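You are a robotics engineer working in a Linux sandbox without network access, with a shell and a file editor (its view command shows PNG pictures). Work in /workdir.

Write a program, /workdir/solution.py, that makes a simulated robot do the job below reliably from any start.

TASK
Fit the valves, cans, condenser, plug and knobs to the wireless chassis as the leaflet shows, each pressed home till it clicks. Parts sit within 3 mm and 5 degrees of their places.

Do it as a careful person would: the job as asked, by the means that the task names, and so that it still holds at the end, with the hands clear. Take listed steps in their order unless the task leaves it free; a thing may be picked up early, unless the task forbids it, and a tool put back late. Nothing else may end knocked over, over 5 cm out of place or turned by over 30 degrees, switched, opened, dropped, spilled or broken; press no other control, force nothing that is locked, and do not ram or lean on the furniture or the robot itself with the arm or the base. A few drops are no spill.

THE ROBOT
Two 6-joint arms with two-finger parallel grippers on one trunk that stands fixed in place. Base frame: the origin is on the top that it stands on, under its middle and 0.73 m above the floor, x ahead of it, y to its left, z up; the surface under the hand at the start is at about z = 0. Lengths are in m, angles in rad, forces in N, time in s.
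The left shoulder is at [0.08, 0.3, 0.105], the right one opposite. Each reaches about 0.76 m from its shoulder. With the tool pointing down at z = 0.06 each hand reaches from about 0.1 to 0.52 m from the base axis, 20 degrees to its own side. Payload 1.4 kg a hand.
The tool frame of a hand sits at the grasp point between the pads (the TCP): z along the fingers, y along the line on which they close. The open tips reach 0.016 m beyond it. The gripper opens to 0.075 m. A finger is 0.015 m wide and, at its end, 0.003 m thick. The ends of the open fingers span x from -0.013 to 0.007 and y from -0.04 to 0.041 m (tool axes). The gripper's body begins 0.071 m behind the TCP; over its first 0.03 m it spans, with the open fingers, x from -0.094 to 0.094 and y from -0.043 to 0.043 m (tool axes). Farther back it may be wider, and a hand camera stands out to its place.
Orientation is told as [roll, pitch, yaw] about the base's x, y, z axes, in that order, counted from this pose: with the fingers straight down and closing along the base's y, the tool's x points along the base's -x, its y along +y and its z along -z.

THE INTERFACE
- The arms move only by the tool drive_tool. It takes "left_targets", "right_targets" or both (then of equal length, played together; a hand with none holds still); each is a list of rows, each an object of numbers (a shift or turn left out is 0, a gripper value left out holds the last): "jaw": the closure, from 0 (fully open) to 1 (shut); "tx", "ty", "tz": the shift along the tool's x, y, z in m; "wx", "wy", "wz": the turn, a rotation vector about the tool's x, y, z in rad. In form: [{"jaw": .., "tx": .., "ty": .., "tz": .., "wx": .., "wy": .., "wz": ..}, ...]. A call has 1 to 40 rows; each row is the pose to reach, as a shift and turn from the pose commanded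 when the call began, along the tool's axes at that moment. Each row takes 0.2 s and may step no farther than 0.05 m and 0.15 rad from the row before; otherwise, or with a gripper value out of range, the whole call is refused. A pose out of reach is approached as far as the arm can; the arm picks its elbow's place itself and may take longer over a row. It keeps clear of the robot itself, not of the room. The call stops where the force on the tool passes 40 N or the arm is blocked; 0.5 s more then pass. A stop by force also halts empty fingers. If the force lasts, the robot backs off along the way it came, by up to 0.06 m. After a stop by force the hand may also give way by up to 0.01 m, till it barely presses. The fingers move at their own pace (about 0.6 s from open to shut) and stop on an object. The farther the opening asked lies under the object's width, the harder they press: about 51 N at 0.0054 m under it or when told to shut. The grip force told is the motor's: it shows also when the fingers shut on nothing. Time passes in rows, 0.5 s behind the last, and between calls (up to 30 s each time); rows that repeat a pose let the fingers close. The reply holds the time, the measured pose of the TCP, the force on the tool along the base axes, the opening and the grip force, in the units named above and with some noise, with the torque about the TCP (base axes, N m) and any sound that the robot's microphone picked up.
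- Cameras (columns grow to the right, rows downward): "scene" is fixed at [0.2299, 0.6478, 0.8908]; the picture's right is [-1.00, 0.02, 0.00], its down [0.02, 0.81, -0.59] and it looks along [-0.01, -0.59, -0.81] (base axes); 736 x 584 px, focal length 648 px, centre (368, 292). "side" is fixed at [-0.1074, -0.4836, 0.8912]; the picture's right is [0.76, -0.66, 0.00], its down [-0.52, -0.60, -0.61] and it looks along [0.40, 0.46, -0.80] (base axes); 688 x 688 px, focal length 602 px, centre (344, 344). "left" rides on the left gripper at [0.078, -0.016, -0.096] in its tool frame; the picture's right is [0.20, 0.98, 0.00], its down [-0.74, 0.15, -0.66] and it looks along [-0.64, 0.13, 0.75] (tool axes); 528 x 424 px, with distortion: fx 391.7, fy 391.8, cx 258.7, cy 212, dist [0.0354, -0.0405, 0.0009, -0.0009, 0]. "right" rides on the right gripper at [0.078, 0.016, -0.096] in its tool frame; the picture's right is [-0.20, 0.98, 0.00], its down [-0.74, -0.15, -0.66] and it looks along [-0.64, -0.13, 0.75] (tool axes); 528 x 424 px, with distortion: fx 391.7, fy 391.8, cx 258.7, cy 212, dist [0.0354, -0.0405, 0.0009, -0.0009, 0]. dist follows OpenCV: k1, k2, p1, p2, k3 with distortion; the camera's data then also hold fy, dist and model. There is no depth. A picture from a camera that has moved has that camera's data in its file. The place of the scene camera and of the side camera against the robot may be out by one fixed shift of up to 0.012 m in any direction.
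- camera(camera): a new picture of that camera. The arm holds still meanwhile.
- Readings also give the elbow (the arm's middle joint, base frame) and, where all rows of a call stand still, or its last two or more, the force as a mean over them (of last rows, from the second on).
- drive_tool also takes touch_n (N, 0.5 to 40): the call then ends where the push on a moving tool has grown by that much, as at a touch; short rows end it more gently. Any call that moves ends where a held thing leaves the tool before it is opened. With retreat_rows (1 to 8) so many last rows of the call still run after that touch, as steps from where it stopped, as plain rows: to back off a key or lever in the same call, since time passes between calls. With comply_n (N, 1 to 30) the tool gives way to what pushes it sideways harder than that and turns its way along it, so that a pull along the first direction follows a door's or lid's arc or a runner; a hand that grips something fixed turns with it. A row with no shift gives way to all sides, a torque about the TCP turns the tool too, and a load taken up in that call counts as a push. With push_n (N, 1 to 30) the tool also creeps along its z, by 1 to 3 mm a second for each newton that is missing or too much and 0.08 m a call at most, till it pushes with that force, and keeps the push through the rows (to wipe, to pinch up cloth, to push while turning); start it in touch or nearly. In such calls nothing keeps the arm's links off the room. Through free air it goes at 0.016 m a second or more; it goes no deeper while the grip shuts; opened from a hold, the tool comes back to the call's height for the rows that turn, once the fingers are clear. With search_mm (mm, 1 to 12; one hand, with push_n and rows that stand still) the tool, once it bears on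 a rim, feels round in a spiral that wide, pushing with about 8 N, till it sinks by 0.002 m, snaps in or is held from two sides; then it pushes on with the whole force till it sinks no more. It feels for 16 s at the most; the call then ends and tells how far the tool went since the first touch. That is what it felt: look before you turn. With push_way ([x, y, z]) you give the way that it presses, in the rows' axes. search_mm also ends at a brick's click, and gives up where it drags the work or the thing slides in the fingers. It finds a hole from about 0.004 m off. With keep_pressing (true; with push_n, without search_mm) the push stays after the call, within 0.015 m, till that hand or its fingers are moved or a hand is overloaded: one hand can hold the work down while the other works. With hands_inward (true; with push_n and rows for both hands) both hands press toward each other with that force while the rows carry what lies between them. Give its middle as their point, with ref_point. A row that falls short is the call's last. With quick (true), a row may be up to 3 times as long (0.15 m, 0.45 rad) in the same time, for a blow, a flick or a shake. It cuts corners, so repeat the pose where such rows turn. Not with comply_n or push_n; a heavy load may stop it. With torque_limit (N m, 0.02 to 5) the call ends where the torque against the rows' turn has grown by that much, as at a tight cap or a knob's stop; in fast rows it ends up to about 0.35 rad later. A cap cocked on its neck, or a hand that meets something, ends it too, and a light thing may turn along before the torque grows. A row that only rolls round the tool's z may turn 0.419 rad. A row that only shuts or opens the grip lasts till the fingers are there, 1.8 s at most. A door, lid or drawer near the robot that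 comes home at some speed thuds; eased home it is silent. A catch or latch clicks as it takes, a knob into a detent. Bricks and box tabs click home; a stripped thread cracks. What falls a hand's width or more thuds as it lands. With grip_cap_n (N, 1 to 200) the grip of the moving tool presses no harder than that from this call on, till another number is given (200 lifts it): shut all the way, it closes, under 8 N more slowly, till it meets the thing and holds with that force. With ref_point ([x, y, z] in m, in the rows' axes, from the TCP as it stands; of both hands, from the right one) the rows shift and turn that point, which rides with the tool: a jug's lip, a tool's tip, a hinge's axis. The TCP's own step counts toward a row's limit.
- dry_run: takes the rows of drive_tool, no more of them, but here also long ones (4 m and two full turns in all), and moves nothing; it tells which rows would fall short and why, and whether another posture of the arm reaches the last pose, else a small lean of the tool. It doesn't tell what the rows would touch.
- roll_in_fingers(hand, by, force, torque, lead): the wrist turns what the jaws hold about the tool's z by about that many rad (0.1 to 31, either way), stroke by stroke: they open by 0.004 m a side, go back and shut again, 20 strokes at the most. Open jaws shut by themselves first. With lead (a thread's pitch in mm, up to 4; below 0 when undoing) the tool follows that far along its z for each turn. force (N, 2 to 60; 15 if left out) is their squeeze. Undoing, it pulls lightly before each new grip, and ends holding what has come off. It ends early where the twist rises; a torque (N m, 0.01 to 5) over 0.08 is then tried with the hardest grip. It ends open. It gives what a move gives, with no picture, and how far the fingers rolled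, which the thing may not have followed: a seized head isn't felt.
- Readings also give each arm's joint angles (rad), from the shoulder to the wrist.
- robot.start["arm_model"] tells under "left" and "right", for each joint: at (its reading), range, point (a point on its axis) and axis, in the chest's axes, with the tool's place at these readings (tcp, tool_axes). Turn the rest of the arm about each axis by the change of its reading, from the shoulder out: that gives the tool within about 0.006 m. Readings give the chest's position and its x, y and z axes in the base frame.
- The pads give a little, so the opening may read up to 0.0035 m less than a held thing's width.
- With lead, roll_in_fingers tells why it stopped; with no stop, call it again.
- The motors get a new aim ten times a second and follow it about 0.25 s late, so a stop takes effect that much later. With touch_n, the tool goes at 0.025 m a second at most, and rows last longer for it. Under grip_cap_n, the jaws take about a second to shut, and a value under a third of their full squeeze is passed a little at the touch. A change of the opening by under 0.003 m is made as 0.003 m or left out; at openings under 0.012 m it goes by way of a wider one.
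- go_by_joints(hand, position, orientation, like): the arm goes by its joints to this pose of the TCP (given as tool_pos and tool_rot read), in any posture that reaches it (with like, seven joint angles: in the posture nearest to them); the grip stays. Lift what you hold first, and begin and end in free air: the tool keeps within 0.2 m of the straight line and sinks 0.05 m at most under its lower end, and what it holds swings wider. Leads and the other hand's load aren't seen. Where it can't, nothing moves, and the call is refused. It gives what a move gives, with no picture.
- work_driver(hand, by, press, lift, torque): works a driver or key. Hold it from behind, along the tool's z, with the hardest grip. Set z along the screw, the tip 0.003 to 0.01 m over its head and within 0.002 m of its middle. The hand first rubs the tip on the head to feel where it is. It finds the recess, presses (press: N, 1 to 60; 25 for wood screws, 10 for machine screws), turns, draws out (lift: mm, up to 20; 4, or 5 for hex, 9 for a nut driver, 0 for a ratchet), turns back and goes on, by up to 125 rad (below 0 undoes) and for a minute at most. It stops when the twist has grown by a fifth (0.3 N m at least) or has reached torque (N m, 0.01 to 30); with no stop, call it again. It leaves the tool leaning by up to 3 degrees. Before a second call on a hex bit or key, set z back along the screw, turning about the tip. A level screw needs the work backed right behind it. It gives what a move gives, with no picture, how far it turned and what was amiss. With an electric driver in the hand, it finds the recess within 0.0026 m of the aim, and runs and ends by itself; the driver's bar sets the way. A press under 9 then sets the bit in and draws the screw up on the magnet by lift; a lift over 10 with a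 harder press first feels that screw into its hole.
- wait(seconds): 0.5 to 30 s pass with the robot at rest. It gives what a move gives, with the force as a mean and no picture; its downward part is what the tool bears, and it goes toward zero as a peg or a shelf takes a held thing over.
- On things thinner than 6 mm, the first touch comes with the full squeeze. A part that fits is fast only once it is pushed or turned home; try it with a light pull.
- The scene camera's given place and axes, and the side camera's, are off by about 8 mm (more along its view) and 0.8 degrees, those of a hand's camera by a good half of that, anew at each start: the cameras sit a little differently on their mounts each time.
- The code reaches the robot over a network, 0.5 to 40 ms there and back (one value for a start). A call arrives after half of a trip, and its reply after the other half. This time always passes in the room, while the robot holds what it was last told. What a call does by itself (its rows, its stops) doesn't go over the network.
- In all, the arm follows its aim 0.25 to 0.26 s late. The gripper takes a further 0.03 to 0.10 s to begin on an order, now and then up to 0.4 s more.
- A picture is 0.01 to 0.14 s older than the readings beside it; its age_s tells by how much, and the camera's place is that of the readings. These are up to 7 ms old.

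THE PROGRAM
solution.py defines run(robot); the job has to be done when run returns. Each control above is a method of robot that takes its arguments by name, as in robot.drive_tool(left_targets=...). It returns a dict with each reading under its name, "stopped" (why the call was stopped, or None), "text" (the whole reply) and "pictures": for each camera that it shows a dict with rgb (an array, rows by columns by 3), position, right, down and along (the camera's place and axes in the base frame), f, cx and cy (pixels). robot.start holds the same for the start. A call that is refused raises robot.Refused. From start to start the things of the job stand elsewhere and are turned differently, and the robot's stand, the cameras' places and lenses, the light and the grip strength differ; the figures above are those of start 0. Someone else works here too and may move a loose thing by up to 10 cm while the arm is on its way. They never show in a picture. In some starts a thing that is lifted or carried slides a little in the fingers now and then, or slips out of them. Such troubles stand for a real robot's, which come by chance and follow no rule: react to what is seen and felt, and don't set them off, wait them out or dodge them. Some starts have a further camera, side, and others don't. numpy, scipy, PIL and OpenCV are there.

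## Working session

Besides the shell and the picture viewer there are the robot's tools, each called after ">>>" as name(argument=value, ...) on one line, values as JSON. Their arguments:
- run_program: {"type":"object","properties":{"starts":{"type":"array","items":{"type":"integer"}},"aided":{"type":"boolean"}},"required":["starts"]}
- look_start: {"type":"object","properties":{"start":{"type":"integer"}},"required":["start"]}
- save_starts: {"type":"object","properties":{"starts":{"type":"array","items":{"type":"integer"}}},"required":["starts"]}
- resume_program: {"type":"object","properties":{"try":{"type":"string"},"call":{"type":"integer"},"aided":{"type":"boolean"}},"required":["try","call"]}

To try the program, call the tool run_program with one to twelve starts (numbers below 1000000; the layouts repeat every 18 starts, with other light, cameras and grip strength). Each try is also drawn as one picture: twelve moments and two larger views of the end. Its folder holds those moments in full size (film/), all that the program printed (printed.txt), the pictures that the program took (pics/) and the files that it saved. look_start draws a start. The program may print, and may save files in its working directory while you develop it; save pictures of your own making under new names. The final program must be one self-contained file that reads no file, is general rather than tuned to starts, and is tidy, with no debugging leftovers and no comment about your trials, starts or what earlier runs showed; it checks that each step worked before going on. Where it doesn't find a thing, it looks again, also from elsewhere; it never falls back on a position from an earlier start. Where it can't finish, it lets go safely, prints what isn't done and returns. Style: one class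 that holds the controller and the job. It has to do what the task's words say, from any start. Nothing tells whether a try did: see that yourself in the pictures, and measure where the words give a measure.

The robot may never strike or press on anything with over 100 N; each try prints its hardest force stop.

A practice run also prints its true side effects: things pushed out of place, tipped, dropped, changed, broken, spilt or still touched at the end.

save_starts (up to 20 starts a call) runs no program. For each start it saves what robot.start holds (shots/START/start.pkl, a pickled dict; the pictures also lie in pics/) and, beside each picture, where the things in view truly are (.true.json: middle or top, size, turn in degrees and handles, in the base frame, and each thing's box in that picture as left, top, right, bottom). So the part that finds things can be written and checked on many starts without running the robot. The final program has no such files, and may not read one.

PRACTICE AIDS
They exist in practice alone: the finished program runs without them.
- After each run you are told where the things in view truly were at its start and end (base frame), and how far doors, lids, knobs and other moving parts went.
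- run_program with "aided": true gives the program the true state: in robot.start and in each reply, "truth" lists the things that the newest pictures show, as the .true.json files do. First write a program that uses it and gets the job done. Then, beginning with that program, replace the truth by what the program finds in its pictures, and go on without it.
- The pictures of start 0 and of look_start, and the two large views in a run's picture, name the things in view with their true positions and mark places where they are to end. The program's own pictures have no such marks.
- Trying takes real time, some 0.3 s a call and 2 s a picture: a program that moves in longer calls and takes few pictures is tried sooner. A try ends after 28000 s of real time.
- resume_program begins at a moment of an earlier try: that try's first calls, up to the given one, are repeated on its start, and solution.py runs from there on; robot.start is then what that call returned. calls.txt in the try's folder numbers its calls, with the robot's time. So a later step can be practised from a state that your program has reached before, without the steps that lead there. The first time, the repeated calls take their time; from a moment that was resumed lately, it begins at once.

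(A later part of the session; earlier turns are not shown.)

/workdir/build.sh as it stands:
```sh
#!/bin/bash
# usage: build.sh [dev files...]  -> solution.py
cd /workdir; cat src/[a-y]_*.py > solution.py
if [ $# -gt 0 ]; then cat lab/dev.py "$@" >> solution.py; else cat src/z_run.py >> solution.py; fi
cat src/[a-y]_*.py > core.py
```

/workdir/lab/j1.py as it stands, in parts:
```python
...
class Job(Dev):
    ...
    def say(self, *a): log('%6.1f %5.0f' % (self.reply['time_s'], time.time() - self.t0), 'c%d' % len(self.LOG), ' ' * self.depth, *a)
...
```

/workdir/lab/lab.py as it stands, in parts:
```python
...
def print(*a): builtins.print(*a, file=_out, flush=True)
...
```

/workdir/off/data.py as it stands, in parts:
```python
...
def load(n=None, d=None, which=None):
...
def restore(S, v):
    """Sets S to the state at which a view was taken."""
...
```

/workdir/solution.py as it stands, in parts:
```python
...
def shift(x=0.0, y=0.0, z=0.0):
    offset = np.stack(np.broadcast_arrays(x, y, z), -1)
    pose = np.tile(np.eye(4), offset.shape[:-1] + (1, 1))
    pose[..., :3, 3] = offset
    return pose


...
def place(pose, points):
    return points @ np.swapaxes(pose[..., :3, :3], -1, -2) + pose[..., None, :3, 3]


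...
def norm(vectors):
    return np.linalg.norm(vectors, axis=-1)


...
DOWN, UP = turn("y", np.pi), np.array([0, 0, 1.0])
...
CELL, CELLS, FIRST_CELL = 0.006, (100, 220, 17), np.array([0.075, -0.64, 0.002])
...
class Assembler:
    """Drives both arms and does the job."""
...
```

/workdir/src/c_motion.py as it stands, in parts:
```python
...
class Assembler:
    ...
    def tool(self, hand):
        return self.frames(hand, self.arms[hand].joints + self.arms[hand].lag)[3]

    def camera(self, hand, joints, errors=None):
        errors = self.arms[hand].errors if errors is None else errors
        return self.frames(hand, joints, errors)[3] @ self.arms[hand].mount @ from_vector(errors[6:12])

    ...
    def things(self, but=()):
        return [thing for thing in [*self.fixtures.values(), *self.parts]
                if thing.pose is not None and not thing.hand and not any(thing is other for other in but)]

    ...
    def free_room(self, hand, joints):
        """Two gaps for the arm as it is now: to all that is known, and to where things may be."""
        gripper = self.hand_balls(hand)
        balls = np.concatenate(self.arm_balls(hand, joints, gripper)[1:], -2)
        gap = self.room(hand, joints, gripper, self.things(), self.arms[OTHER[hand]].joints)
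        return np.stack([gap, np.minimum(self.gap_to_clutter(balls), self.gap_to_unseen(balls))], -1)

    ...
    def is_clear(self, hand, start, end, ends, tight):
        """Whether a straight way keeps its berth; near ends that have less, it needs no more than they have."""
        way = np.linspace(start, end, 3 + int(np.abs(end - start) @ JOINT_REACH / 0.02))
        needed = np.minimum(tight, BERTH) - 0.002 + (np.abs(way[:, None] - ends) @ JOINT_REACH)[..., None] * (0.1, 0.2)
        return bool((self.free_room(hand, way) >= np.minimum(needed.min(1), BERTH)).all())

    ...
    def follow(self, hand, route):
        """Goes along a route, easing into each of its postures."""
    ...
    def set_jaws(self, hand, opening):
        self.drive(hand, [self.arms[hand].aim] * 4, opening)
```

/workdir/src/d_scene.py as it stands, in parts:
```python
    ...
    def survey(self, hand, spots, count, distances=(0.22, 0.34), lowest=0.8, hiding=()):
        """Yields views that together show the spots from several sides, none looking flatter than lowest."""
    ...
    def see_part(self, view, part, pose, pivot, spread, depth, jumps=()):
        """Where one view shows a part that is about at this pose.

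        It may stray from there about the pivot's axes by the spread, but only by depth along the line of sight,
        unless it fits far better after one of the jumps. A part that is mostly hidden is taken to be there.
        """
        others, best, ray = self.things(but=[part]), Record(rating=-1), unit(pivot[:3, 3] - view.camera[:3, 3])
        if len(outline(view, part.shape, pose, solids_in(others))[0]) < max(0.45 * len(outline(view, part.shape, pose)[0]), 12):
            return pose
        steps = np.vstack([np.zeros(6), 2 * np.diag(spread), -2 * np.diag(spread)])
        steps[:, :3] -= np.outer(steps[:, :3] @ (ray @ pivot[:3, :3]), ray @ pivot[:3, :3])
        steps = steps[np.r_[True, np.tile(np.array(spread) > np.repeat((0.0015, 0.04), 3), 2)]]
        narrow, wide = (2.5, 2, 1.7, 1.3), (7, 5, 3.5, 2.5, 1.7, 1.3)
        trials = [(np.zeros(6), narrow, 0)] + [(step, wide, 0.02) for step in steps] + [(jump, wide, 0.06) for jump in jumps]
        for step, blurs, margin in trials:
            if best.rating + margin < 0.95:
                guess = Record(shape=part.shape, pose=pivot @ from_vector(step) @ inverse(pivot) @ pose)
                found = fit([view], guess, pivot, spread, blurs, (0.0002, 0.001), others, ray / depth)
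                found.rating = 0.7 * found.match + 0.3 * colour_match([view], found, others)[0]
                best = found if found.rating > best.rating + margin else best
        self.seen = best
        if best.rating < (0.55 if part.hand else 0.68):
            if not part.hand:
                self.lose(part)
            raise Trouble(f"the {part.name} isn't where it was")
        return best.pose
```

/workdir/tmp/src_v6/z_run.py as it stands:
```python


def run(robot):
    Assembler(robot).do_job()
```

```bash
cd /workdir && sed -i 's/(0.55 if part.hand else 0.68)/(0.55 if part.hand else 0.65)/' src/d_scene.py && sed -i 's/\[..., None\] \* (0.1, 0.2)/[..., None] * (0.1, 0.15)/' src/c_motion.py && cat > lab/k1.py <<'E'

# stress test: lets parts fall on the way
MOST_TROUBLES = 40
_Job = Job
class Job(_Job):
    def __init__(self, robot):
        import os
        super().__init__(robot); self.dice = np.random.default_rng(int(os.getcwd().split('start')[-1].split('_')[0]) + SEED)
        self.doomed = [self.parts[k] for k in self.dice.choice(12, DROPS, replace=False)]
    def travel(self, hand, goal):
        part = self.arms[hand].part
        if part and any(part is p for p in self.doomed) and self.dice.random() < 0.75:
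            self.doomed = [p for p in self.doomed if p is not part]
            route = self.route(hand, goal)
            if route is not None:
                way = np.vstack([np.linspace(a, b, 10) for a, b in zip([self.arms[hand].joints, *route], route)]); k = int(len(way) * min(self.dice.uniform(0.4, 1.2), 0.999))
                self.follow(hand, [*route[:k // 10], way[k]])
                self.say('DROPPING', part.name, (part.pose @ shift(z=part.shape.length / 2))[:3, 3])
                self.set_jaws(hand, self.arms[hand].opening + 0.012); self.set_jaws(hand, 0)
        super().travel(hand, goal)
SEED, DROPS = 0, 4
E
./build.sh lab/j1.py lab/k1.py && python3 -c "import ast;ast.parse(open('solution.py').read())" && cd off && OMP_NUM_THREADS=1 python3 - <<'E'
from data import *
import time
S,V=load(d='/workdir/runs/027_start5',which=[38,39,40]); v=V[-1]; restore(S,v)
S.clutter=np.full(CELLS,0.1)
S.follow=lambda hand,route: setattr(S.arms[hand],'joints',route[-1]) or print('  route',len(route),S.tool(hand)[:3,3], S.free_room(hand,route[-1]))
S.look=lambda hand: Record(camera=S.camera(hand,S.arms[hand].joints))
for p in S.parts:
    t=time.time(); middle=(p.pose@shift(z=p.shape.length/2))[:3,3]; spots = place(p.pose, np.outer((0, 0.5, 1), p.shape.length * UP)) + 0.004 * UP
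    S.follow=lambda hand,route: setattr(S.arms[hand],'joints',route[-1])
    vs=list(S.survey("left" if middle[1] > 0 else "right", spots, 3, (0.16, 0.27), 0.7, S.things(but=[p])))
    print(p.name,[round(norm(v.camera[:3,3]-middle),2) for v in vs],round(time.time()-t,1))
E
```

```text
can [np.float64(0.2), np.float64(0.19), np.float64(0.2)] 0.1
can [np.float64(0.21), np.float64(0.22), np.float64(0.24)] 0.1
condenser [np.float64(0.21), np.float64(0.22), np.float64(0.25)] 0.2
red valve [np.float64(0.19), np.float64(0.21), np.float64(0.25)] 0.1
gold valve [np.float64(0.22), np.float64(0.22), np.float64(0.25)] 0.1
grey valve [np.float64(0.2), np.float64(0.2), np.float64(0.21)] 0.1
slim glass valve [np.float64(0.19), np.float64(0.19), np.float64(0.25)] 0.4
fat glass valve [np.float64(0.2), np.float64(0.22), np.float64(0.21)] 0.1
plug [np.float64(0.19), np.float64(0.2), np.float64(0.19)] 0.1
brown knob [np.float64(0.21), np.float64(0.23), np.float64(0.23)] 0.2
cream knob [np.float64(0.22), np.float64(0.23), np.float64(0.24)] 0.1
brown knob [np.float64(0.2), np.float64(0.21), np.float64(0.22)] 0.4
```

>>> run_program(starts=[18,22,25,28,30,33], aided=true)

```text
start 18: the program ran to its end; ended at 5 s after 4 calls; force stops 0; side effects: none; picture: runs/028_start18/film.png
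truly, at the start (base frame, m): wireless chassis middle [0.33, 0.005, 0.04], turned -90.0 degrees; red valve middle [0.143, 0.346, 0.016], turned 139.0 degrees; gold valve middle [0.366, 0.211, 0.027], turned 35.0 degrees; grey valve middle [0.429, 0.383, 0.015], turned 86.0 degrees; slim glass valve middle [0.286, 0.193, 0.024], turned 128.0 degrees; fat glass valve middle [0.327, 0.369, 0.02], turned 83.0 degrees; screening can middle [0.413, -0.188, 0.029], turned 137.0 degrees; screening can middle [0.563, -0.345, 0.019], turned 152.0 degrees; blue condenser middle [0.415, -0.337, 0.04], turned -90.0 degrees; brown knob middle [0.263, -0.352, 0.02], turned 45.0 degrees; cream knob middle [0.303, -0.2, 0.02], turned -92.0 degrees; brown knob middle [0.243, -0.27, 0.02], turned -9.0 degrees; black voltage plug middle [0.342, -0.284, 0.017], turned -73.0 degrees; valve board middle [0.34, 0.27, 0.01], turned -90.0 degrees; knob board middle [0.34, -0.275, 0.011], turned -90.0 degrees; checked cloth middle [0.33, 0.477, 0.022], its own corners [[0.297, 0.388, 0.001], [0.413, 0.452, 0.001], [0.427, 0.48, 0.001], [0.192, 0.529, 0.001]], 28% lying open
truly, at the end (base frame, m): wireless chassis middle [0.33, 0.005, 0.04], turned -90.0 degrees; red valve middle [0.143, 0.346, 0.016], turned 139.0 degrees; gold valve middle [0.366, 0.211, 0.027], turned 35.0 degrees; grey valve middle [0.429, 0.383, 0.015], turned 86.0 degrees; slim glass valve middle [0.286, 0.193, 0.024], turned 128.0 degrees; fat glass valve middle [0.327, 0.369, 0.02], turned 83.0 degrees; screening can middle [0.413, -0.188, 0.029], turned 137.0 degrees; screening can middle [0.563, -0.345, 0.019], turned 152.0 degrees; blue condenser middle [0.415, -0.337, 0.04], turned -90.0 degrees; brown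 knob middle [0.263, -0.352, 0.02], turned 45.0 degrees; cream knob middle [0.303, -0.2, 0.02], turned -92.0 degrees; brown knob middle [0.243, -0.27, 0.02], turned -9.0 degrees; black voltage plug middle [0.342, -0.284, 0.017], turned -73.0 degrees; valve board middle [0.34, 0.27, 0.01], turned -90.0 degrees; knob board middle [0.34, -0.275, 0.011], turned -90.0 degrees; checked cloth middle [0.33, 0.477, 0.022], its own corners [[0.297, 0.388, 0.001], [0.413, 0.452, 0.001], [0.427, 0.48, 0.001], [0.192, 0.529, 0.001]], 28% lying open
per(), *[x if isinstance(x, str) else x.name for x in a if isinstance(x, str) or hasattr(x, 'name')]); self.depth += 1
    ~~~~~~~~^^^^^^^^^^^^^^^^^^^^^^^^^^^^^^^^^^^^^^^^^^^^^^^^^^^^^^^^^^^^^^^^^^^^^^^^^^^^^^^^^^^^^^^^^^^^^^^^^^^^^^^^^^^^^
  File "solution.py", line 2100, in say
    def say(self, *a): log('%6.1f %5.0f' % (self.reply['time_s'], time.time() - self.t0), 'c%d' % len(self.LOG), ' ' * self.depth, *a)
                       ~~~^^^^^^^^^^^^^^^^^^^^^^^^^^^^^^^^^^^^^^^^^^^^^^^^^^^^^^^^^^^^^^^^^^^^^^^^^^^^^^^^^^^^^^^^^^^^^^^^^^^^^^^^^^^^
RecursionError: maximum recursion depth exceeded

start 22: the program ran to its end; ended at 5 s after 4 calls; force stops 0; side effects: none; picture: runs/028_start22/film.png
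truly, at the start (base frame, m): wireless chassis middle [0.296, 0.018, 0.04], turned 13.0 degrees; red valve middle [0.414, 0.385, 0.016], turned 111.0 degrees; gold valve middle [0.431, 0.241, 0.053], turned -88.0 degrees; grey valve middle [0.333, 0.348, 0.025], turned -73.0 degrees; slim glass valve middle [0.198, 0.319, 0.014], turned 175.0 degrees; fat glass valve middle [0.382, 0.213, 0.03], turned 41.0 degrees; screening can middle [0.324, -0.202, 0.029], turned -109.0 degrees; screening can middle [0.463, -0.331, 0.025], turned 37.0 degrees; blue condenser middle [0.475, -0.271, 0.02], turned -32.0 degrees; brown knob middle [0.447, -0.204, 0.02], turned 139.0 degrees; cream knob middle [0.34, -0.255, 0.02], turned -90.0 degrees; brown knob middle [0.294, -0.333, 0.02], turned -27.0 degrees; black voltage plug middle [0.24, -0.217, 0.017], turned 61.0 degrees; valve board middle [0.355, 0.28, 0.01], turned -88.0 degrees; knob board middle [0.34, -0.275, 0.011], turned -90.0 degrees; checked cloth middle [0.329, 0.477, 0.022], its own corners [[0.297, 0.388, 0.001], [0.412, 0.454, 0.001], [0.427, 0.48, 0.001], [0.192, 0.529, 0.001]], 28% lying open
truly, at the end (base frame, m): wireless chassis middle [0.296, 0.018, 0.04], turned 13.0 degrees; red valve middle [0.414, 0.385, 0.016], turned 111.0 degrees; gold valve middle [0.431, 0.241, 0.053], turned -88.0 degrees; grey valve middle [0.333, 0.348, 0.025], turned -73.0 degrees; slim glass valve middle [0.198, 0.319, 0.014], turned 175.0 degrees; fat glass valve middle [0.382, 0.213, 0.03], turned 41.0 degrees; screening can middle [0.324, -0.202, 0.029], turned -109.0 degrees; screening can middle [0.463, -0.331, 0.025], turned 37.0 degrees; blue condenser middle [0.475, -0.271, 0.02], turned -32.0 degrees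; brown knob middle [0.447, -0.204, 0.02], turned 139.0 degrees; cream knob middle [0.34, -0.255, 0.02], turned -90.0 degrees; brown knob middle [0.294, -0.333, 0.02], turned -27.0 degrees; black voltage plug middle [0.24, -0.217, 0.017], turned 61.0 degrees; valve board middle [0.355, 0.28, 0.01], turned -88.0 degrees; knob board middle [0.34, -0.275, 0.011], turned -90.0 degrees; checked cloth middle [0.329, 0.477, 0.022], its own corners [[0.297, 0.388, 0.001], [0.412, 0.454, 0.001], [0.427, 0.48, 0.001], [0.192, 0.529, 0.001]], 28% lying open
per(), *[x if isinstance(x, str) else x.name for x in a if isinstance(x, str) or hasattr(x, 'name')]); self.depth += 1
    ~~~~~~~~^^^^^^^^^^^^^^^^^^^^^^^^^^^^^^^^^^^^^^^^^^^^^^^^^^^^^^^^^^^^^^^^^^^^^^^^^^^^^^^^^^^^^^^^^^^^^^^^^^^^^^^^^^^^^
  File "solution.py", line 2100, in say
    def say(self, *a): log('%6.1f %5.0f' % (self.reply['time_s'], time.time() - self.t0), 'c%d' % len(self.LOG), ' ' * self.depth, *a)
                       ~~~^^^^^^^^^^^^^^^^^^^^^^^^^^^^^^^^^^^^^^^^^^^^^^^^^^^^^^^^^^^^^^^^^^^^^^^^^^^^^^^^^^^^^^^^^^^^^^^^^^^^^^^^^^^^
RecursionError: maximum recursion depth exceeded

start 25: the program ran to its end; ended at 5 s after 4 calls; force stops 0; side effects: none; picture: runs/028_start25/film.png
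truly, at the start (base frame, m): wireless chassis middle [0.308, -0.009, 0.04], turned -165.0 degrees; red valve middle [0.352, 0.317, 0.025], turned -99.0 degrees; gold valve middle [0.41, 0.236, 0.053], turned -90.0 degrees; grey valve middle [0.41, 0.32, 0.044], turned -90.0 degrees; slim glass valve middle [0.303, 0.217, 0.024], turned -3.0 degrees; fat glass valve middle [0.229, 0.252, 0.03], turned -26.0 degrees; screening can middle [0.419, -0.182, 0.028], turned 135.0 degrees; screening can middle [0.418, -0.329, 0.029], turned 179.0 degrees; blue condenser middle [0.477, -0.34, 0.02], turned -49.0 degrees; brown knob middle [0.219, -0.261, 0.015], turned 85.0 degrees; cream knob middle [0.303, -0.19, 0.02], turned 159.0 degrees; brown knob middle [0.265, -0.305, 0.02], turned -90.0 degrees; black voltage plug middle [0.374, -0.337, 0.017], turned -172.0 degrees; valve board middle [0.335, 0.278, 0.01], turned -90.0 degrees; knob board middle [0.34, -0.275, 0.011], turned -90.0 degrees; checked cloth middle [0.329, 0.477, 0.022], its own corners [[0.297, 0.388, 0.001], [0.413, 0.452, 0.001], [0.427, 0.48, 0.001], [0.192, 0.529, 0.001]], 28% lying open
truly, at the end (base frame, m): wireless chassis middle [0.308, -0.009, 0.04], turned -165.0 degrees; red valve middle [0.352, 0.317, 0.025], turned -99.0 degrees; gold valve middle [0.41, 0.236, 0.053], turned -90.0 degrees; grey valve middle [0.41, 0.32, 0.044], turned -90.0 degrees; slim glass valve middle [0.303, 0.217, 0.024], turned -3.0 degrees; fat glass valve middle [0.229, 0.252, 0.03], turned -26.0 degrees; screening can middle [0.419, -0.182, 0.028], turned 135.0 degrees; screening can middle [0.418, -0.329, 0.029], turned 179.0 degrees; blue condenser middle [0.477, -0.34, 0.02], turned -49.0 degrees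; brown knob middle [0.219, -0.261, 0.015], turned 85.0 degrees; cream knob middle [0.303, -0.19, 0.02], turned 159.0 degrees; brown knob middle [0.265, -0.305, 0.02], turned -90.0 degrees; black voltage plug middle [0.374, -0.337, 0.017], turned -172.0 degrees; valve board middle [0.335, 0.278, 0.01], turned -90.0 degrees; knob board middle [0.34, -0.275, 0.011], turned -90.0 degrees; checked cloth middle [0.329, 0.477, 0.022], its own corners [[0.297, 0.388, 0.001], [0.413, 0.452, 0.001], [0.427, 0.48, 0.001], [0.192, 0.529, 0.001]], 28% lying open
per(), *[x if isinstance(x, str) else x.name for x in a if isinstance(x, str) or hasattr(x, 'name')]); self.depth += 1
    ~~~~~~~~^^^^^^^^^^^^^^^^^^^^^^^^^^^^^^^^^^^^^^^^^^^^^^^^^^^^^^^^^^^^^^^^^^^^^^^^^^^^^^^^^^^^^^^^^^^^^^^^^^^^^^^^^^^^^
  File "solution.py", line 2100, in say
    def say(self, *a): log('%6.1f %5.0f' % (self.reply['time_s'], time.time() - self.t0), 'c%d' % len(self.LOG), ' ' * self.depth, *a)
                       ~~~^^^^^^^^^^^^^^^^^^^^^^^^^^^^^^^^^^^^^^^^^^^^^^^^^^^^^^^^^^^^^^^^^^^^^^^^^^^^^^^^^^^^^^^^^^^^^^^^^^^^^^^^^^^^
RecursionError: maximum recursion depth exceeded

start 28: the program ran to its end; ended at 5 s after 4 calls; force stops 0; side effects: none; picture: runs/028_start28/film.png
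truly, at the start (base frame, m): wireless chassis middle [0.274, 0.106, 0.04], turned -93.0 degrees; red valve middle [0.273, 0.275, 0.016], turned -90.0 degrees; gold valve middle [0.32, 0.468, 0.021], turned 69.0 degrees; grey valve middle [0.415, 0.412, 0.044], turned -90.0 degrees; slim glass valve middle [0.218, 0.385, 0.021], turned 98.0 degrees; fat glass valve middle [0.357, 0.339, 0.03], turned 103.0 degrees; screening can middle [0.321, -0.098, 0.029], turned 126.0 degrees; screening can middle [0.444, -0.181, 0.029], turned 141.0 degrees; blue condenser middle [0.378, -0.236, 0.025], turned 174.0 degrees; brown knob middle [0.24, -0.093, 0.02], turned 162.0 degrees; cream knob middle [0.391, -0.106, 0.02], turned 139.0 degrees; brown knob middle [0.285, -0.222, 0.02], turned 139.0 degrees; black voltage plug middle [0.297, -0.265, 0.017], turned -5.0 degrees; valve board middle [0.34, 0.37, 0.01], turned -90.0 degrees; yellow shirt middle [0.317, -0.379, 0.024], its own corners (two of the hem, then the upper outer ends) [[0.221, -0.366, 0.005], [0.403, -0.291, 0.003], [0.36, -0.354, 0.008], [0.323, -0.434, 0.003]], the middle of its top edge [0.293, -0.313, 0.001], 20% lying open; knob board middle [0.34, -0.175, 0.011], turned -90.0 degrees
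truly, at the end (base frame, m): wireless chassis middle [0.274, 0.106, 0.04], turned -93.0 degrees; red valve middle [0.273, 0.275, 0.016], turned -90.0 degrees; gold valve middle [0.32, 0.468, 0.021], turned 69.0 degrees; grey valve middle [0.415, 0.412, 0.044], turned -90.0 degrees; slim glass valve middle [0.218, 0.385, 0.021], turned 98.0 degrees; fat glass valve middle [0.357, 0.339, 0.03], turned 103.0 degrees; screening can middle [0.321, -0.098, 0.029], turned 126.0 degrees; screening can middle [0.444, -0.181, 0.029], turned 141.0 degrees; blue condenser middle [0.378, -0.236, 0.025], turned 174.0 degrees; brown knob middle [0.24, -0.093, 0.02], turned 162.0 degrees; cream knob middle [0.391, -0.106, 0.02], turned 139.0 degrees; brown knob middle [0.285, -0.222, 0.02], turned 139.0 degrees; black voltage plug middle [0.297, -0.265, 0.017], turned -5.0 degrees; yellow shirt middle [0.317, -0.379, 0.024], its own corners (two of the hem, then the upper outer ends) [[0.221, -0.366, 0.005], [0.403, -0.291, 0.003], [0.36, -0.354, 0.008], [0.323, -0.434, 0.003]], the middle of its top edge [0.293, -0.313, 0.001], 20% lying open; valve board middle [0.34, 0.37, 0.01], turned -90.0 degrees; knob board middle [0.34, -0.175, 0.011], turned -90.0 degrees
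per(), *[x if isinstance(x, str) else x.name for x in a if isinstance(x, str) or hasattr(x, 'name')]); self.depth += 1
    ~~~~~~~~^^^^^^^^^^^^^^^^^^^^^^^^^^^^^^^^^^^^^^^^^^^^^^^^^^^^^^^^^^^^^^^^^^^^^^^^^^^^^^^^^^^^^^^^^^^^^^^^^^^^^^^^^^^^^
  File "solution.py", line 2100, in say
    def say(self, *a): log('%6.1f %5.0f' % (self.reply['time_s'], time.time() - self.t0), 'c%d' % len(self.LOG), ' ' * self.depth, *a)
                       ~~~^^^^^^^^^^^^^^^^^^^^^^^^^^^^^^^^^^^^^^^^^^^^^^^^^^^^^^^^^^^^^^^^^^^^^^^^^^^^^^^^^^^^^^^^^^^^^^^^^^^^^^^^^^^^
RecursionError: maximum recursion depth exceeded

start 30: the program ran to its end; ended at 5 s after 4 calls; force stops 0; side effects: none; picture: runs/028_start30/film.png
truly, at the start (base frame, m): wireless chassis middle [0.271, -0.046, 0.04], turned -158.0 degrees; red valve middle [0.457, 0.343, 0.016], turned 48.0 degrees; gold valve middle [0.415, 0.178, 0.053], turned -90.0 degrees; grey valve middle [0.176, 0.148, 0.015], turned 16.0 degrees; slim glass valve middle [0.338, 0.306, 0.023], turned 45.0 degrees; fat glass valve middle [0.355, 0.157, 0.03], turned -34.0 degrees; screening can middle [0.415, -0.263, 0.036], turned -90.0 degrees; screening can middle [0.415, -0.325, 0.036], turned -90.0 degrees; blue condenser middle [0.512, -0.239, 0.015], turned -115.0 degrees; brown knob middle [0.237, -0.388, 0.02], turned 88.0 degrees; cream knob middle [0.34, -0.305, 0.02], turned -90.0 degrees; brown knob middle [0.288, -0.328, 0.02], turned 118.0 degrees; black voltage plug middle [0.364, -0.22, 0.013], turned -89.0 degrees; knob board middle [0.34, -0.325, 0.011], turned -90.0 degrees; valve board middle [0.34, 0.22, 0.01], turned -90.0 degrees; checked cloth middle [0.329, 0.427, 0.022], its own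 corners [[0.297, 0.338, 0.001], [0.413, 0.402, 0.001], [0.427, 0.43, 0.001], [0.192, 0.479, 0.001]], 28% lying open
truly, at the end (base frame, m): wireless chassis middle [0.271, -0.046, 0.04], turned -158.0 degrees; red valve middle [0.457, 0.343, 0.016], turned 48.0 degrees; gold valve middle [0.415, 0.178, 0.053], turned -90.0 degrees; grey valve middle [0.176, 0.148, 0.015], turned 16.0 degrees; slim glass valve middle [0.338, 0.306, 0.023], turned 45.0 degrees; fat glass valve middle [0.355, 0.157, 0.03], turned -34.0 degrees; screening can middle [0.415, -0.263, 0.036], turned -90.0 degrees; screening can middle [0.415, -0.325, 0.036], turned -90.0 degrees; blue condenser middle [0.512, -0.239, 0.015], turned -115.0 degrees; brown knob middle [0.237, -0.388, 0.02], turned 88.0 degrees; cream knob middle [0.34, -0.305, 0.02], turned -90.0 degrees; brown knob middle [0.288, -0.328, 0.02], turned 118.0 degrees; black voltage plug middle [0.364, -0.22, 0.013], turned -89.0 degrees; knob board middle [0.34, -0.325, 0.011], turned -90.0 degrees; valve board middle [0.34, 0.22, 0.01], turned -90.0 degrees; checked cloth middle [0.329, 0.427, 0.022], its own corners [[0.297, 0.338, 0.001], [0.413, 0.402, 0.001], [0.427, 0.43, 0.001], [0.192, 0.479, 0.001]], 28% lying open
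per(), *[x if isinstance(x, str) else x.name for x in a if isinstance(x, str) or hasattr(x, 'name')]); self.depth += 1
    ~~~~~~~~^^^^^^^^^^^^^^^^^^^^^^^^^^^^^^^^^^^^^^^^^^^^^^^^^^^^^^^^^^^^^^^^^^^^^^^^^^^^^^^^^^^^^^^^^^^^^^^^^^^^^^^^^^^^^
  File "solution.py", line 2100, in say
    def say(self, *a): log('%6.1f %5.0f' % (self.reply['time_s'], time.time() - self.t0), 'c%d' % len(self.LOG), ' ' * self.depth, *a)
                       ~~~^^^^^^^^^^^^^^^^^^^^^^^^^^^^^^^^^^^^^^^^^^^^^^^^^^^^^^^^^^^^^^^^^^^^^^^^^^^^^^^^^^^^^^^^^^^^^^^^^^^^^^^^^^^^
RecursionError: maximum recursion depth exceeded

start 33: the program ran to its end; ended at 5 s after 4 calls; force stops 0; side effects: none; picture: runs/028_start33/film.png
truly, at the start (base frame, m): wireless chassis middle [0.33, -0.045, 0.04], turned -90.0 degrees; red valve middle [0.321, 0.298, 0.026], turned -172.0 degrees; gold valve middle [0.357, 0.155, 0.027], turned -112.0 degrees; grey valve middle [0.415, 0.262, 0.044], turned -90.0 degrees; slim glass valve middle [0.187, 0.179, 0.015], turned -172.0 degrees; fat glass valve middle [0.487, 0.154, 0.02], turned 0.0 degrees; screening can middle [0.415, -0.263, 0.036], turned -90.0 degrees; screening can middle [0.437, -0.324, 0.029], turned -52.0 degrees; blue condenser middle [0.512, -0.361, 0.015], turned -136.0 degrees; brown knob middle [0.292, -0.408, 0.02], turned -11.0 degrees; cream knob middle [0.349, -0.241, 0.02], turned -16.0 degrees; brown knob middle [0.265, -0.355, 0.02], turned -90.0 degrees; black voltage plug middle [0.238, -0.263, 0.017], turned -57.0 degrees; knob board middle [0.34, -0.325, 0.011], turned -90.0 degrees; valve board middle [0.34, 0.22, 0.01], turned -90.0 degrees; checked cloth middle [0.329, 0.427, 0.022], its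 own corners [[0.297, 0.338, 0.001], [0.413, 0.402, 0.001], [0.427, 0.43, 0.001], [0.192, 0.479, 0.001]], 28% lying open
truly, at the end (base frame, m): wireless chassis middle [0.33, -0.045, 0.04], turned -90.0 degrees; red valve middle [0.321, 0.298, 0.026], turned -172.0 degrees; gold valve middle [0.357, 0.155, 0.027], turned -112.0 degrees; grey valve middle [0.415, 0.262, 0.044], turned -90.0 degrees; slim glass valve middle [0.187, 0.179, 0.015], turned -172.0 degrees; fat glass valve middle [0.487, 0.154, 0.02], turned 0.0 degrees; screening can middle [0.415, -0.263, 0.036], turned -90.0 degrees; screening can middle [0.437, -0.324, 0.029], turned -52.0 degrees; blue condenser middle [0.512, -0.361, 0.015], turned -136.0 degrees; brown knob middle [0.292, -0.408, 0.02], turned -11.0 degrees; cream knob middle [0.349, -0.241, 0.02], turned -16.0 degrees; brown knob middle [0.265, -0.355, 0.02], turned -90.0 degrees; black voltage plug middle [0.238, -0.263, 0.017], turned -57.0 degrees; knob board middle [0.34, -0.325, 0.011], turned -90.0 degrees; valve board middle [0.34, 0.22, 0.01], turned -90.0 degrees; checked cloth middle [0.329, 0.427, 0.022], its own corners [[0.297, 0.338, 0.001], [0.413, 0.402, 0.001], [0.427, 0.43, 0.001], [0.192, 0.479, 0.001]], 28% lying open
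per(), *[x if isinstance(x, str) else x.name for x in a if isinstance(x, str) or hasattr(x, 'name')]); self.depth += 1
    ~~~~~~~~^^^^^^^^^^^^^^^^^^^^^^^^^^^^^^^^^^^^^^^^^^^^^^^^^^^^^^^^^^^^^^^^^^^^^^^^^^^^^^^^^^^^^^^^^^^^^^^^^^^^^^^^^^^^^
  File "solution.py", line 2100, in say
    def say(self, *a): log('%6.1f %5.0f' % (self.reply['time_s'], time.time() - self.t0), 'c%d' % len(self.LOG), ' ' * self.depth, *a)
                       ~~~^^^^^^^^^^^^^^^^^^^^^^^^^^^^^^^^^^^^^^^^^^^^^^^^^^^^^^^^^^^^^^^^^^^^^^^^^^^^^^^^^^^^^^^^^^^^^^^^^^^^^^^^^^^^
RecursionError: maximum recursion depth exceeded
```

```bash
cd /workdir && cat > lab/k1.py <<'E'

# stress test: lets parts fall on the way
MOST_TROUBLES = 40
def _travel(self, hand, goal):
    import os
    if not hasattr(self, 'dice'):
        self.dice = np.random.default_rng(int(os.getcwd().split('start')[-1].split('_')[0]) + SEED)
        self.doomed = [self.parts[k] for k in self.dice.choice(12, DROPS, replace=False)]
    part = self.arms[hand].part
    if part and any(part is p for p in self.doomed) and self.dice.random() < 0.75:
        self.doomed = [p for p in self.doomed if p is not part]
        route = self.route(hand, goal)
        if route is not None:
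            way = np.vstack([np.linspace(a, b, 10) for a, b in zip([self.arms[hand].joints, *route], route)]); k = int(len(way) * min(self.dice.uniform(0.4, 1.2), 0.999))
            self.follow(hand, [*route[:k // 10], way[k]])
            self.say('DROPPING', part.name, (part.pose @ shift(z=part.shape.length / 2))[:3, 3])
            self.set_jaws(hand, self.arms[hand].opening + 0.012); self.set_jaws(hand, 0)
    Assembler.travel(self, hand, goal)
Job.travel = _travel
SEED, DROPS = 0, 4
E
./build.sh lab/j1.py lab/k1.py && python3 -c "import ast;ast.parse(open('solution.py').read())"; rm -rf runs/028_*
```

```text
(no output)
```

>>> run_program(starts=[18,22,25,28,30,33], aided=true)

```text
start 18: the program ran to its end; ended at 875 s after 479 calls; force stops 0; side effects: ra valve0 is still touched; picture: runs/029_start18/film.png
truly, at the start (base frame, m): wireless chassis middle [0.33, 0.005, 0.04], turned -90.0 degrees; red valve middle [0.143, 0.346, 0.016], turned 139.0 degrees; gold valve middle [0.366, 0.211, 0.027], turned 35.0 degrees; grey valve middle [0.429, 0.383, 0.015], turned 86.0 degrees; slim glass valve middle [0.286, 0.193, 0.024], turned 128.0 degrees; fat glass valve middle [0.327, 0.369, 0.02], turned 83.0 degrees; screening can middle [0.413, -0.188, 0.029], turned 137.0 degrees; screening can middle [0.563, -0.345, 0.019], turned 152.0 degrees; blue condenser middle [0.415, -0.337, 0.04], turned -90.0 degrees; brown knob middle [0.263, -0.352, 0.02], turned 45.0 degrees; cream knob middle [0.303, -0.2, 0.02], turned -92.0 degrees; brown knob middle [0.243, -0.27, 0.02], turned -9.0 degrees; black voltage plug middle [0.342, -0.284, 0.017], turned -73.0 degrees; valve board middle [0.34, 0.27, 0.01], turned -90.0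 degrees; knob board middle [0.34, -0.275, 0.011], turned -90.0 degrees; checked cloth middle [0.33, 0.477, 0.022], its own corners [[0.297, 0.388, 0.001], [0.413, 0.452, 0.001], [0.427, 0.48, 0.001], [0.192, 0.529, 0.001]], 28% lying open
truly, at the end (base frame, m): wireless chassis middle [0.33, 0.005, 0.04], turned -90.0 degrees; red valve middle [0.143, 0.346, 0.04], turned 140.0 degrees; gold valve middle [0.366, 0.211, 0.027], turned 35.0 degrees; grey valve middle [0.429, 0.383, 0.015], turned 86.0 degrees; slim glass valve middle [0.286, 0.193, 0.024], turned 128.0 degrees; fat glass valve middle [0.327, 0.369, 0.02], turned 83.0 degrees; screening can middle [0.393, 0.12, 0.066], turned -75.0 degrees; screening can middle [0.393, 0.05, 0.066], turned 53.0 degrees; brown knob middle [0.263, -0.352, 0.02], turned 45.0 degrees; cream knob middle [0.303, -0.2, 0.02], turned -91.0 degrees; brown knob middle [0.243, -0.27, 0.02], turned -9.0 degrees; black voltage plug middle [0.342, -0.284, 0.017], turned -73.0 degrees; valve board middle [0.34, 0.27, 0.01], turned -90.0 degrees; checked cloth middle [0.33, 0.477, 0.022], its own corners [[0.297, 0.388, 0.001], [0.413, 0.452, 0.001], [0.427, 0.48, 0.001], [0.192, 0.529, 0.001]], 28% lying open; yellow shirt middle [0.317, -0.479, 0.024], its own corners (two of the hem, then the upper outer ends) [[0.221, -0.466, 0.005], [0.403, -0.391, 0.003], [0.36, -0.454, 0.008], [0.323, -0.534, 0.003]], the middle of its top edge [0.293, -0.413, 0.001], 20% lying open; knob board middle [0.34, -0.275, 0.011], turned -90.0 degrees
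Trouble: a pose was out of reach.
Trouble: no free way for the left arm.
Trouble: no free way for the left arm.
Trouble: no free way for the left arm.
Trouble: no free way for the left arm.
Trouble: no free way for the left arm.
Trouble: no free way for the left arm.
Trouble: no free way for the left arm.
Trouble: no free way for the left arm.
Trouble: no free way for the left arm.
Trouble: no free way for the left arm.
Trouble: no free way for the left arm.
Trouble: no free way for the left arm.
Trouble: no free way for the left arm.
Trouble: no free way for the left arm.
Trouble: no free way for the left arm.
Trouble: no free way for the left arm.
Trouble: no free way for the left arm.
Trouble: no free way for the left arm.
Trouble: no free way for the left arm.
gave up

start 22: the program ran to its end; ended at 2064 s after 1203 calls; force stops 2, the hardest at 40 N; side effects: none; picture: runs/029_start22/film.png
truly, at the start (base frame, m): wireless chassis middle [0.296, 0.018, 0.04], turned 13.0 degrees; red valve middle [0.414, 0.385, 0.016], turned 111.0 degrees; gold valve middle [0.431, 0.241, 0.053], turned -88.0 degrees; grey valve middle [0.333, 0.348, 0.025], turned -73.0 degrees; slim glass valve middle [0.198, 0.319, 0.014], turned 175.0 degrees; fat glass valve middle [0.382, 0.213, 0.03], turned 41.0 degrees; screening can middle [0.324, -0.202, 0.029], turned -109.0 degrees; screening can middle [0.463, -0.331, 0.025], turned 37.0 degrees; blue condenser middle [0.475, -0.271, 0.02], turned -32.0 degrees; brown knob middle [0.447, -0.204, 0.02], turned 139.0 degrees; cream knob middle [0.34, -0.255, 0.02], turned -90.0 degrees; brown knob middle [0.294, -0.333, 0.02], turned -27.0 degrees; black voltage plug middle [0.24, -0.217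, 0.017], turned 61.0 degrees; valve board middle [0.355, 0.28, 0.01], turned -88.0 degrees; knob board middle [0.34, -0.275, 0.011], turned -90.0 degrees; checked cloth middle [0.329, 0.477, 0.022], its own corners [[0.297, 0.388, 0.001], [0.412, 0.454, 0.001], [0.427, 0.48, 0.001], [0.192, 0.529, 0.001]], 28% lying open
truly, at the end (base frame, m): wireless chassis middle [0.296, 0.018, 0.04], turned 13.0 degrees; red valve middle [0.179, -0.008, 0.081], turned 167.0 degrees; gold valve middle [0.237, 0.005, 0.085], turned 179.0 degrees; grey valve middle [0.296, 0.018, 0.076], turned 159.0 degrees; slim glass valve middle [0.354, 0.031, 0.086], turned -127.0 degrees; fat glass valve middle [0.413, 0.044, 0.082], turned -74.0 degrees; screening can middle [0.17, 0.054, 0.066], turned -155.0 degrees; screening can middle [0.238, 0.07, 0.066], turned 172.0 degrees; blue condenser middle [0.307, 0.085, 0.07], turned 130.0 degrees; brown knob middle [0.349, -0.036, 0.056], turned 0.0 degrees; cream knob middle [0.276, -0.052, 0.056], turned -139.0 degrees; brown knob middle [0.203, -0.069, 0.056], turned -121.0 degrees; black voltage plug middle [0.422, -0.019, 0.056], turned 13.0 degrees; yellow shirt middle [0.317, -0.479, 0.024], its own corners (two of the hem, then the upper outer ends) [[0.221, -0.466, 0.005], [0.403, -0.391, 0.003], [0.36, -0.454, 0.008], [0.323, -0.534, 0.003]], the middle of its top edge [0.293, -0.413, 0.001], 20% lying open; checked cloth middle [0.33, 0.478, 0.02], its own corners [[0.301, 0.387, 0.001], [0.413, 0.454, 0.001], [0.43, 0.485, 0.001], [0.191, 0.53, 0.002]], 29% lying open; knob board middle [0.34, -0.275, 0.011], turned -90.0 degrees
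Trouble: the condenser slipped out.
Trouble: stopped in row 7 (left hand): the held thing left the tool; the commanded pose is now the measured one.
Trouble: stopped in row 7 (left hand): the held thing left the tool; the commanded pose is now the measured one.
Trouble: the slim glass valve slipped out.
Trouble: the fat glass valve slipped out.
All parts are fitted.

start 25: the program ran to its end; ended at 6246 s after 2996 calls; force stops 0; side effects: none; picture: runs/029_start25/film.png
truly, at the start (base frame, m): wireless chassis middle [0.308, -0.009, 0.04], turned -165.0 degrees; red valve middle [0.352, 0.317, 0.025], turned -99.0 degrees; gold valve middle [0.41, 0.236, 0.053], turned -90.0 degrees; grey valve middle [0.41, 0.32, 0.044], turned -90.0 degrees; slim glass valve middle [0.303, 0.217, 0.024], turned -3.0 degrees; fat glass valve middle [0.229, 0.252, 0.03], turned -26.0 degrees; screening can middle [0.419, -0.182, 0.028], turned 135.0 degrees; screening can middle [0.418, -0.329, 0.029], turned 179.0 degrees; blue condenser middle [0.477, -0.34, 0.02], turned -49.0 degrees; brown knob middle [0.219, -0.261, 0.015], turned 85.0 degrees; cream knob middle [0.303, -0.19, 0.02], turned 159.0 degrees; brown knob middle [0.265, -0.305, 0.02], turned -90.0 degrees; black voltage plug middle [0.374, -0.337, 0.017], turned -172.0 degrees; valve board middle [0.335, 0.278, 0.01], turned -90.0 degrees; knob board middle [0.34, -0.275, 0.011], turned -90.0 degrees; checked cloth middle [0.329, 0.477, 0.022], its own corners [[0.297, 0.388, 0.001], [0.413, 0.452, 0.001], [0.427, 0.48, 0.001], [0.192, 0.529, 0.001]], 28% lying open
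truly, at the end (base frame, m): wireless chassis middle [0.308, -0.009, 0.04], turned -165.0 degrees; red valve middle [0.424, 0.022, 0.081], turned -91.0 degrees; gold valve middle [0.366, 0.007, 0.085], turned -22.0 degrees; grey valve middle [0.308, -0.009, 0.076], turned -105.0 degrees; slim glass valve middle [0.25, -0.025, 0.086], turned 135.0 degrees; fat glass valve middle [0.192, -0.04, 0.082], turned -78.0 degrees; screening can middle [0.368, -0.058, 0.066], turned -117.0 degrees; screening can middle [0.435, -0.04, 0.066], turned -97.0 degrees; blue condenser middle [0.3, -0.076, 0.07], turned 5.0 degrees; brown knob middle [0.398, 0.081, 0.056], turned -82.0 degrees; cream knob middle [0.325, 0.062, 0.056], turned -126.0 degrees; brown knob middle [0.253, 0.042, 0.056], turned 168.0 degrees; black voltage plug middle [0.18, 0.023, 0.056], turned -165.0 degrees; yellow shirt middle [0.317, -0.479, 0.024], its own corners (two of the hem, then the upper outer ends) [[0.221, -0.466, 0.005], [0.403, -0.391, 0.003], [0.36, -0.454, 0.008], [0.323, -0.534, 0.003]], the middle of its top edge [0.293, -0.413, 0.001], 20% lying open; checked cloth middle [0.329, 0.477, 0.022], its own corners [[0.297, 0.388, 0.001], [0.413, 0.452, 0.001], [0.427, 0.48, 0.001], [0.192, 0.529, 0.001]], 28% lying open; knob board middle [0.34, -0.275, 0.011], turned -90.0 degrees
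Trouble: the can slipped out.
Trouble: the can wasn't found.
Trouble: the can wasn't found.
Trouble: the can wasn't found.
Trouble: the can wasn't found.
Trouble: the can wasn't found.
Trouble: the can wasn't found.
Trouble: the can wasn't found.
Trouble: the can wasn't found.
Trouble: the can wasn't found.
Trouble: the can wasn't found.
Trouble: the can wasn't found.
Trouble: the can wasn't found.
Trouble: the can wasn't found.
Trouble: the can wasn't found.
Trouble: the can wasn't found.
Trouble: the gold valve slipped out.
All parts are fitted.

start 28: the program ran to its end; ended at 3686 s after 1884 calls; force stops 0; side effects: none; picture: runs/029_start28/film.png
truly, at the start (base frame, m): wireless chassis middle [0.274, 0.106, 0.04], turned -93.0 degrees; red valve middle [0.273, 0.275, 0.016], turned -90.0 degrees; gold valve middle [0.32, 0.468, 0.021], turned 69.0 degrees; grey valve middle [0.415, 0.412, 0.044], turned -90.0 degrees; slim glass valve middle [0.218, 0.385, 0.021], turned 98.0 degrees; fat glass valve middle [0.357, 0.339, 0.03], turned 103.0 degrees; screening can middle [0.321, -0.098, 0.029], turned 126.0 degrees; screening can middle [0.444, -0.181, 0.029], turned 141.0 degrees; blue condenser middle [0.378, -0.236, 0.025], turned 174.0 degrees; brown knob middle [0.24, -0.093, 0.02], turned 162.0 degrees; cream knob middle [0.391, -0.106, 0.02], turned 139.0 degrees; brown knob middle [0.285, -0.222, 0.02], turned 139.0 degrees; black voltage plug middle [0.297, -0.265, 0.017], turned -5.0 degrees; valve board middle [0.34, 0.37, 0.01], turned -90.0 degrees; yellow shirt middle [0.317, -0.379, 0.024], its own corners (two of the hem, then the upper outer ends) [[0.221, -0.366, 0.005], [0.403, -0.291, 0.003], [0.36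, -0.354, 0.008], [0.323, -0.434, 0.003]], the middle of its top edge [0.293, -0.313, 0.001], 20% lying open; knob board middle [0.34, -0.175, 0.011], turned -90.0 degrees
truly, at the end (base frame, m): wireless chassis middle [0.274, 0.106, 0.04], turned -94.0 degrees; red valve middle [0.281, 0.226, 0.081], turned -95.0 degrees; gold valve middle [0.278, 0.166, 0.085], turned 164.0 degrees; grey valve middle [0.274, 0.106, 0.076], turned -34.0 degrees; slim glass valve middle [0.27, 0.046, 0.086], turned -79.0 degrees; fat glass valve middle [0.266, -0.013, 0.082], turned 39.0 degrees; screening can middle [0.34, 0.147, 0.066], turned 37.0 degrees; screening can middle [0.344, 0.217, 0.066], turned -170.0 degrees; blue condenser middle [0.335, 0.077, 0.07], turned 28.0 degrees; brown knob middle [0.217, 0.22, 0.056], turned -158.0 degrees; cream knob middle [0.212, 0.145, 0.056], turned -39.0 degrees; brown knob middle [0.208, 0.07, 0.056], turned -91.0 degrees; black voltage plug middle [0.203, -0.005, 0.056], turned 86.0 degrees; yellow shirt middle [0.317, -0.379, 0.024], its own corners (two of the hem, then the upper outer ends) [[0.221, -0.366, 0.005], [0.403, -0.291, 0.003], [0.36, -0.354, 0.008], [0.323, -0.434, 0.003]], the middle of its top edge [0.293, -0.313, 0.001], 20% lying open; valve board middle [0.341, 0.372, 0.01], turned -91.0 degrees; checked cloth middle [0.33, 0.578, 0.022], its own corners [[0.299, 0.488, 0.001], [0.413, 0.552, 0.001], [0.427, 0.579, 0.001], [0.192, 0.629, 0.001]], 28% lying open
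Trouble: the condenser slipped out.
Trouble: the plug slipped out.
Trouble: the cream knob slipped out.
All parts are fitted.

start 30: the program ran to its end; ended at 1974 s after 1141 calls; force stops 1, the hardest at 40 N; side effects: none; picture: runs/029_start30/film.png
truly, at the start (base frame, m): wireless chassis middle [0.271, -0.046, 0.04], turned -158.0 degrees; red valve middle [0.457, 0.343, 0.016], turned 48.0 degrees; gold valve middle [0.415, 0.178, 0.053], turned -90.0 degrees; grey valve middle [0.176, 0.148, 0.015], turned 16.0 degrees; slim glass valve middle [0.338, 0.306, 0.023], turned 45.0 degrees; fat glass valve middle [0.355, 0.157, 0.03], turned -34.0 degrees; screening can middle [0.415, -0.263, 0.036], turned -90.0 degrees; screening can middle [0.415, -0.325, 0.036], turned -90.0 degrees; blue condenser middle [0.512, -0.239, 0.015], turned -115.0 degrees; brown knob middle [0.237, -0.388, 0.02], turned 88.0 degrees; cream knob middle [0.34, -0.305, 0.02], turned -90.0 degrees; brown knob middle [0.288, -0.328, 0.02], turned 118.0 degrees; black voltage plug middle [0.364, -0.22, 0.013], turned -89.0 degrees; knob board middle [0.34, -0.325, 0.011], turned -90.0 degrees; valve board middle [0.34, 0.22, 0.01], turned -90.0 degrees; checked cloth middle [0.329, 0.427, 0.022], its own corners [[0.297, 0.338, 0.001], [0.413, 0.402, 0.001], [0.427, 0.43, 0.001], [0.192, 0.479, 0.001]], 28% lying open
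truly, at the end (base frame, m): wireless chassis middle [0.271, -0.046, 0.04], turned -158.0 degrees; red valve middle [0.382, 0.0, 0.081], turned -153.0 degrees; gold valve middle [0.327, -0.023, 0.085], turned -22.0 degrees; grey valve middle [0.271, -0.046, 0.076], turned 37.0 degrees; slim glass valve middle [0.216, -0.068, 0.086], turned 167.0 degrees; screening can middle [0.337, -0.087, 0.066], turned 5.0 degrees; screening can middle [0.401, -0.061, 0.066], turned 68.0 degrees; blue condenser middle [0.272, -0.114, 0.07], turned -166.0 degrees; brown knob middle [0.348, 0.055, 0.056], turned 80.0 degrees; cream knob middle [0.279, 0.026, 0.056], turned -129.0 degrees; brown knob middle [0.21, -0.002, 0.056], turned 140.0 degrees; black voltage plug middle [0.14, -0.03, 0.056], turned -158.0 degrees; checked cloth middle [0.329, 0.427, 0.022], its own corners [[0.297, 0.338, 0.001], [0.413, 0.402, 0.001], [0.427, 0.43, 0.001], [0.192, 0.479, 0.001]], 28% lying open; yellow shirt middle [0.317, -0.529, 0.024], its own corners (two of the hem, then the upper outer ends) [[0.221, -0.516, 0.005], [0.403, -0.441, 0.003], [0.36, -0.504, 0.008], [0.323, -0.584, 0.003]], the middle of its top edge [0.293, -0.463, 0.001], 20% lying open; knob board middle [0.34, -0.325, 0.011], turned -90.0 degrees; valve board middle [0.34, 0.22, 0.01], turned -90.0 degrees
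Trouble: the condenser slipped out.
Trouble: the grey valve slipped out.
Trouble: the plug slipped out.
All parts are fitted.

start 33: the program ran to its end; ended at 2734 s after 1494 calls; force stops 0; side effects: none; picture: runs/029_start33/film.png
truly, at the start (base frame, m): wireless chassis middle [0.33, -0.045, 0.04], turned -90.0 degrees; red valve middle [0.321, 0.298, 0.026], turned -172.0 degrees; gold valve middle [0.357, 0.155, 0.027], turned -112.0 degrees; grey valve middle [0.415, 0.262, 0.044], turned -90.0 degrees; slim glass valve middle [0.187, 0.179, 0.015], turned -172.0 degrees; fat glass valve middle [0.487, 0.154, 0.02], turned 0.0 degrees; screening can middle [0.415, -0.263, 0.036], turned -90.0 degrees; screening can middle [0.437, -0.324, 0.029], turned -52.0 degrees; blue condenser middle [0.512, -0.361, 0.015], turned -136.0 degrees; brown knob middle [0.292, -0.408, 0.02], turned -11.0 degrees; cream knob middle [0.349, -0.241, 0.02], turned -16.0 degrees; brown knob middle [0.265, -0.355, 0.02], turned -90.0 degrees; black voltage plug middle [0.238, -0.263, 0.017], turned -57.0 degrees; knob board middle [0.34, -0.325, 0.011], turned -90.0 degrees; valve board middle [0.34, 0.22, 0.01], turned -90.0 degrees; checked cloth middle [0.329, 0.427, 0.022], its own corners [[0.297, 0.338, 0.001], [0.413, 0.402, 0.001], [0.427, 0.43, 0.001], [0.192, 0.479, 0.001]], 28% lying open
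truly, at the end (base frame, m): wireless chassis middle [0.33, -0.045, 0.04], turned -90.0 degrees; red valve middle [0.329, 0.075, 0.081], turned 164.0 degrees; gold valve middle [0.33, 0.015, 0.085], turned 90.0 degrees; grey valve middle [0.33, -0.045, 0.076], turned -76.0 degrees; slim glass valve middle [0.33, -0.104, 0.086], turned 177.0 degrees; fat glass valve middle [0.33, -0.166, 0.082], turned -152.0 degrees; screening can middle [0.393, 0.0, 0.066], turned -91.0 degrees; screening can middle [0.393, 0.07, 0.066], turned -164.0 degrees; blue condenser middle [0.393, -0.07, 0.07], turned 176.0 degrees; brown knob middle [0.266, 0.065, 0.056], turned 78.0 degrees; cream knob middle [0.35, -0.134, 0.059], turned -64.0 degrees; brown knob middle [0.266, -0.085, 0.056], turned -16.0 degrees; black voltage plug middle [0.266, -0.16, 0.056], turned 90.0 degrees; checked cloth middle [0.329, 0.427, 0.022], its own corners [[0.297, 0.338, 0.001], [0.413, 0.402, 0.001], [0.427, 0.43, 0.001], [0.192, 0.479, 0.001]], 28% lying open; yellow shirt middle [0.317, -0.529, 0.024], its own corners (two of the hem, then the upper outer ends) [[0.221, -0.516, 0.005], [0.403, -0.441, 0.003], [0.36, -0.504, 0.008], [0.323, -0.584, 0.003]], the middle of its top edge [0.293, -0.463, 0.001], 20% lying open; knob board middle [0.34, -0.325, 0.011], turned -90.0 degrees
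Trouble: the gold valve slipped out.
Trouble: the slim glass valve slipped out.
Trouble: the fat glass valve slipped out.
Trouble: the cream knob slipped out.
Trouble: there is no way to grip the cream knob.
Trouble: there is no way to grip the cream knob.
Trouble: there is no way to grip the cream knob.
Trouble: there is no way to grip the cream knob.
Trouble: there is no way to grip the cream knob.
Trouble: there is no way to grip the cream knob.
Trouble: there is no way to grip the cream knob.
Trouble: there is no way to grip the cream knob.
Trouble: there is no way to grip the cream knob.
Trouble: there is no way to grip the cream knob.
Trouble: there is no way to grip the cream knob.
Trouble: there is no way to grip the cream knob.
Trouble: there is no way to grip the cream knob.
Trouble: there is no way to grip the cream knob.
Trouble: there is no way to grip the cream knob.
Trouble: there is no way to grip the cream knob.
Trouble: there is no way to grip the cream knob.
Trouble: there is no way to grip the cream knob.
Trouble: there is no way to grip the cream knob.
Trouble: there is no way to grip the cream knob.
Trouble: there is no way to grip the cream knob.
Trouble: there is no way to grip the cream knob.
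Trouble: there is no way to grip the cream knob.
Trouble: there is no way to grip the cream knob.
Trouble: there is no way to grip the cream knob.
Trouble: there is no way to grip the cream knob.
Trouble: there is no way to grip the cream knob.
Trouble: there is no way to grip the cream knob.
Trouble: there is no way to grip the cream knob.
Trouble: there is no way to grip the cream knob.
Not fitted: cream knob
```

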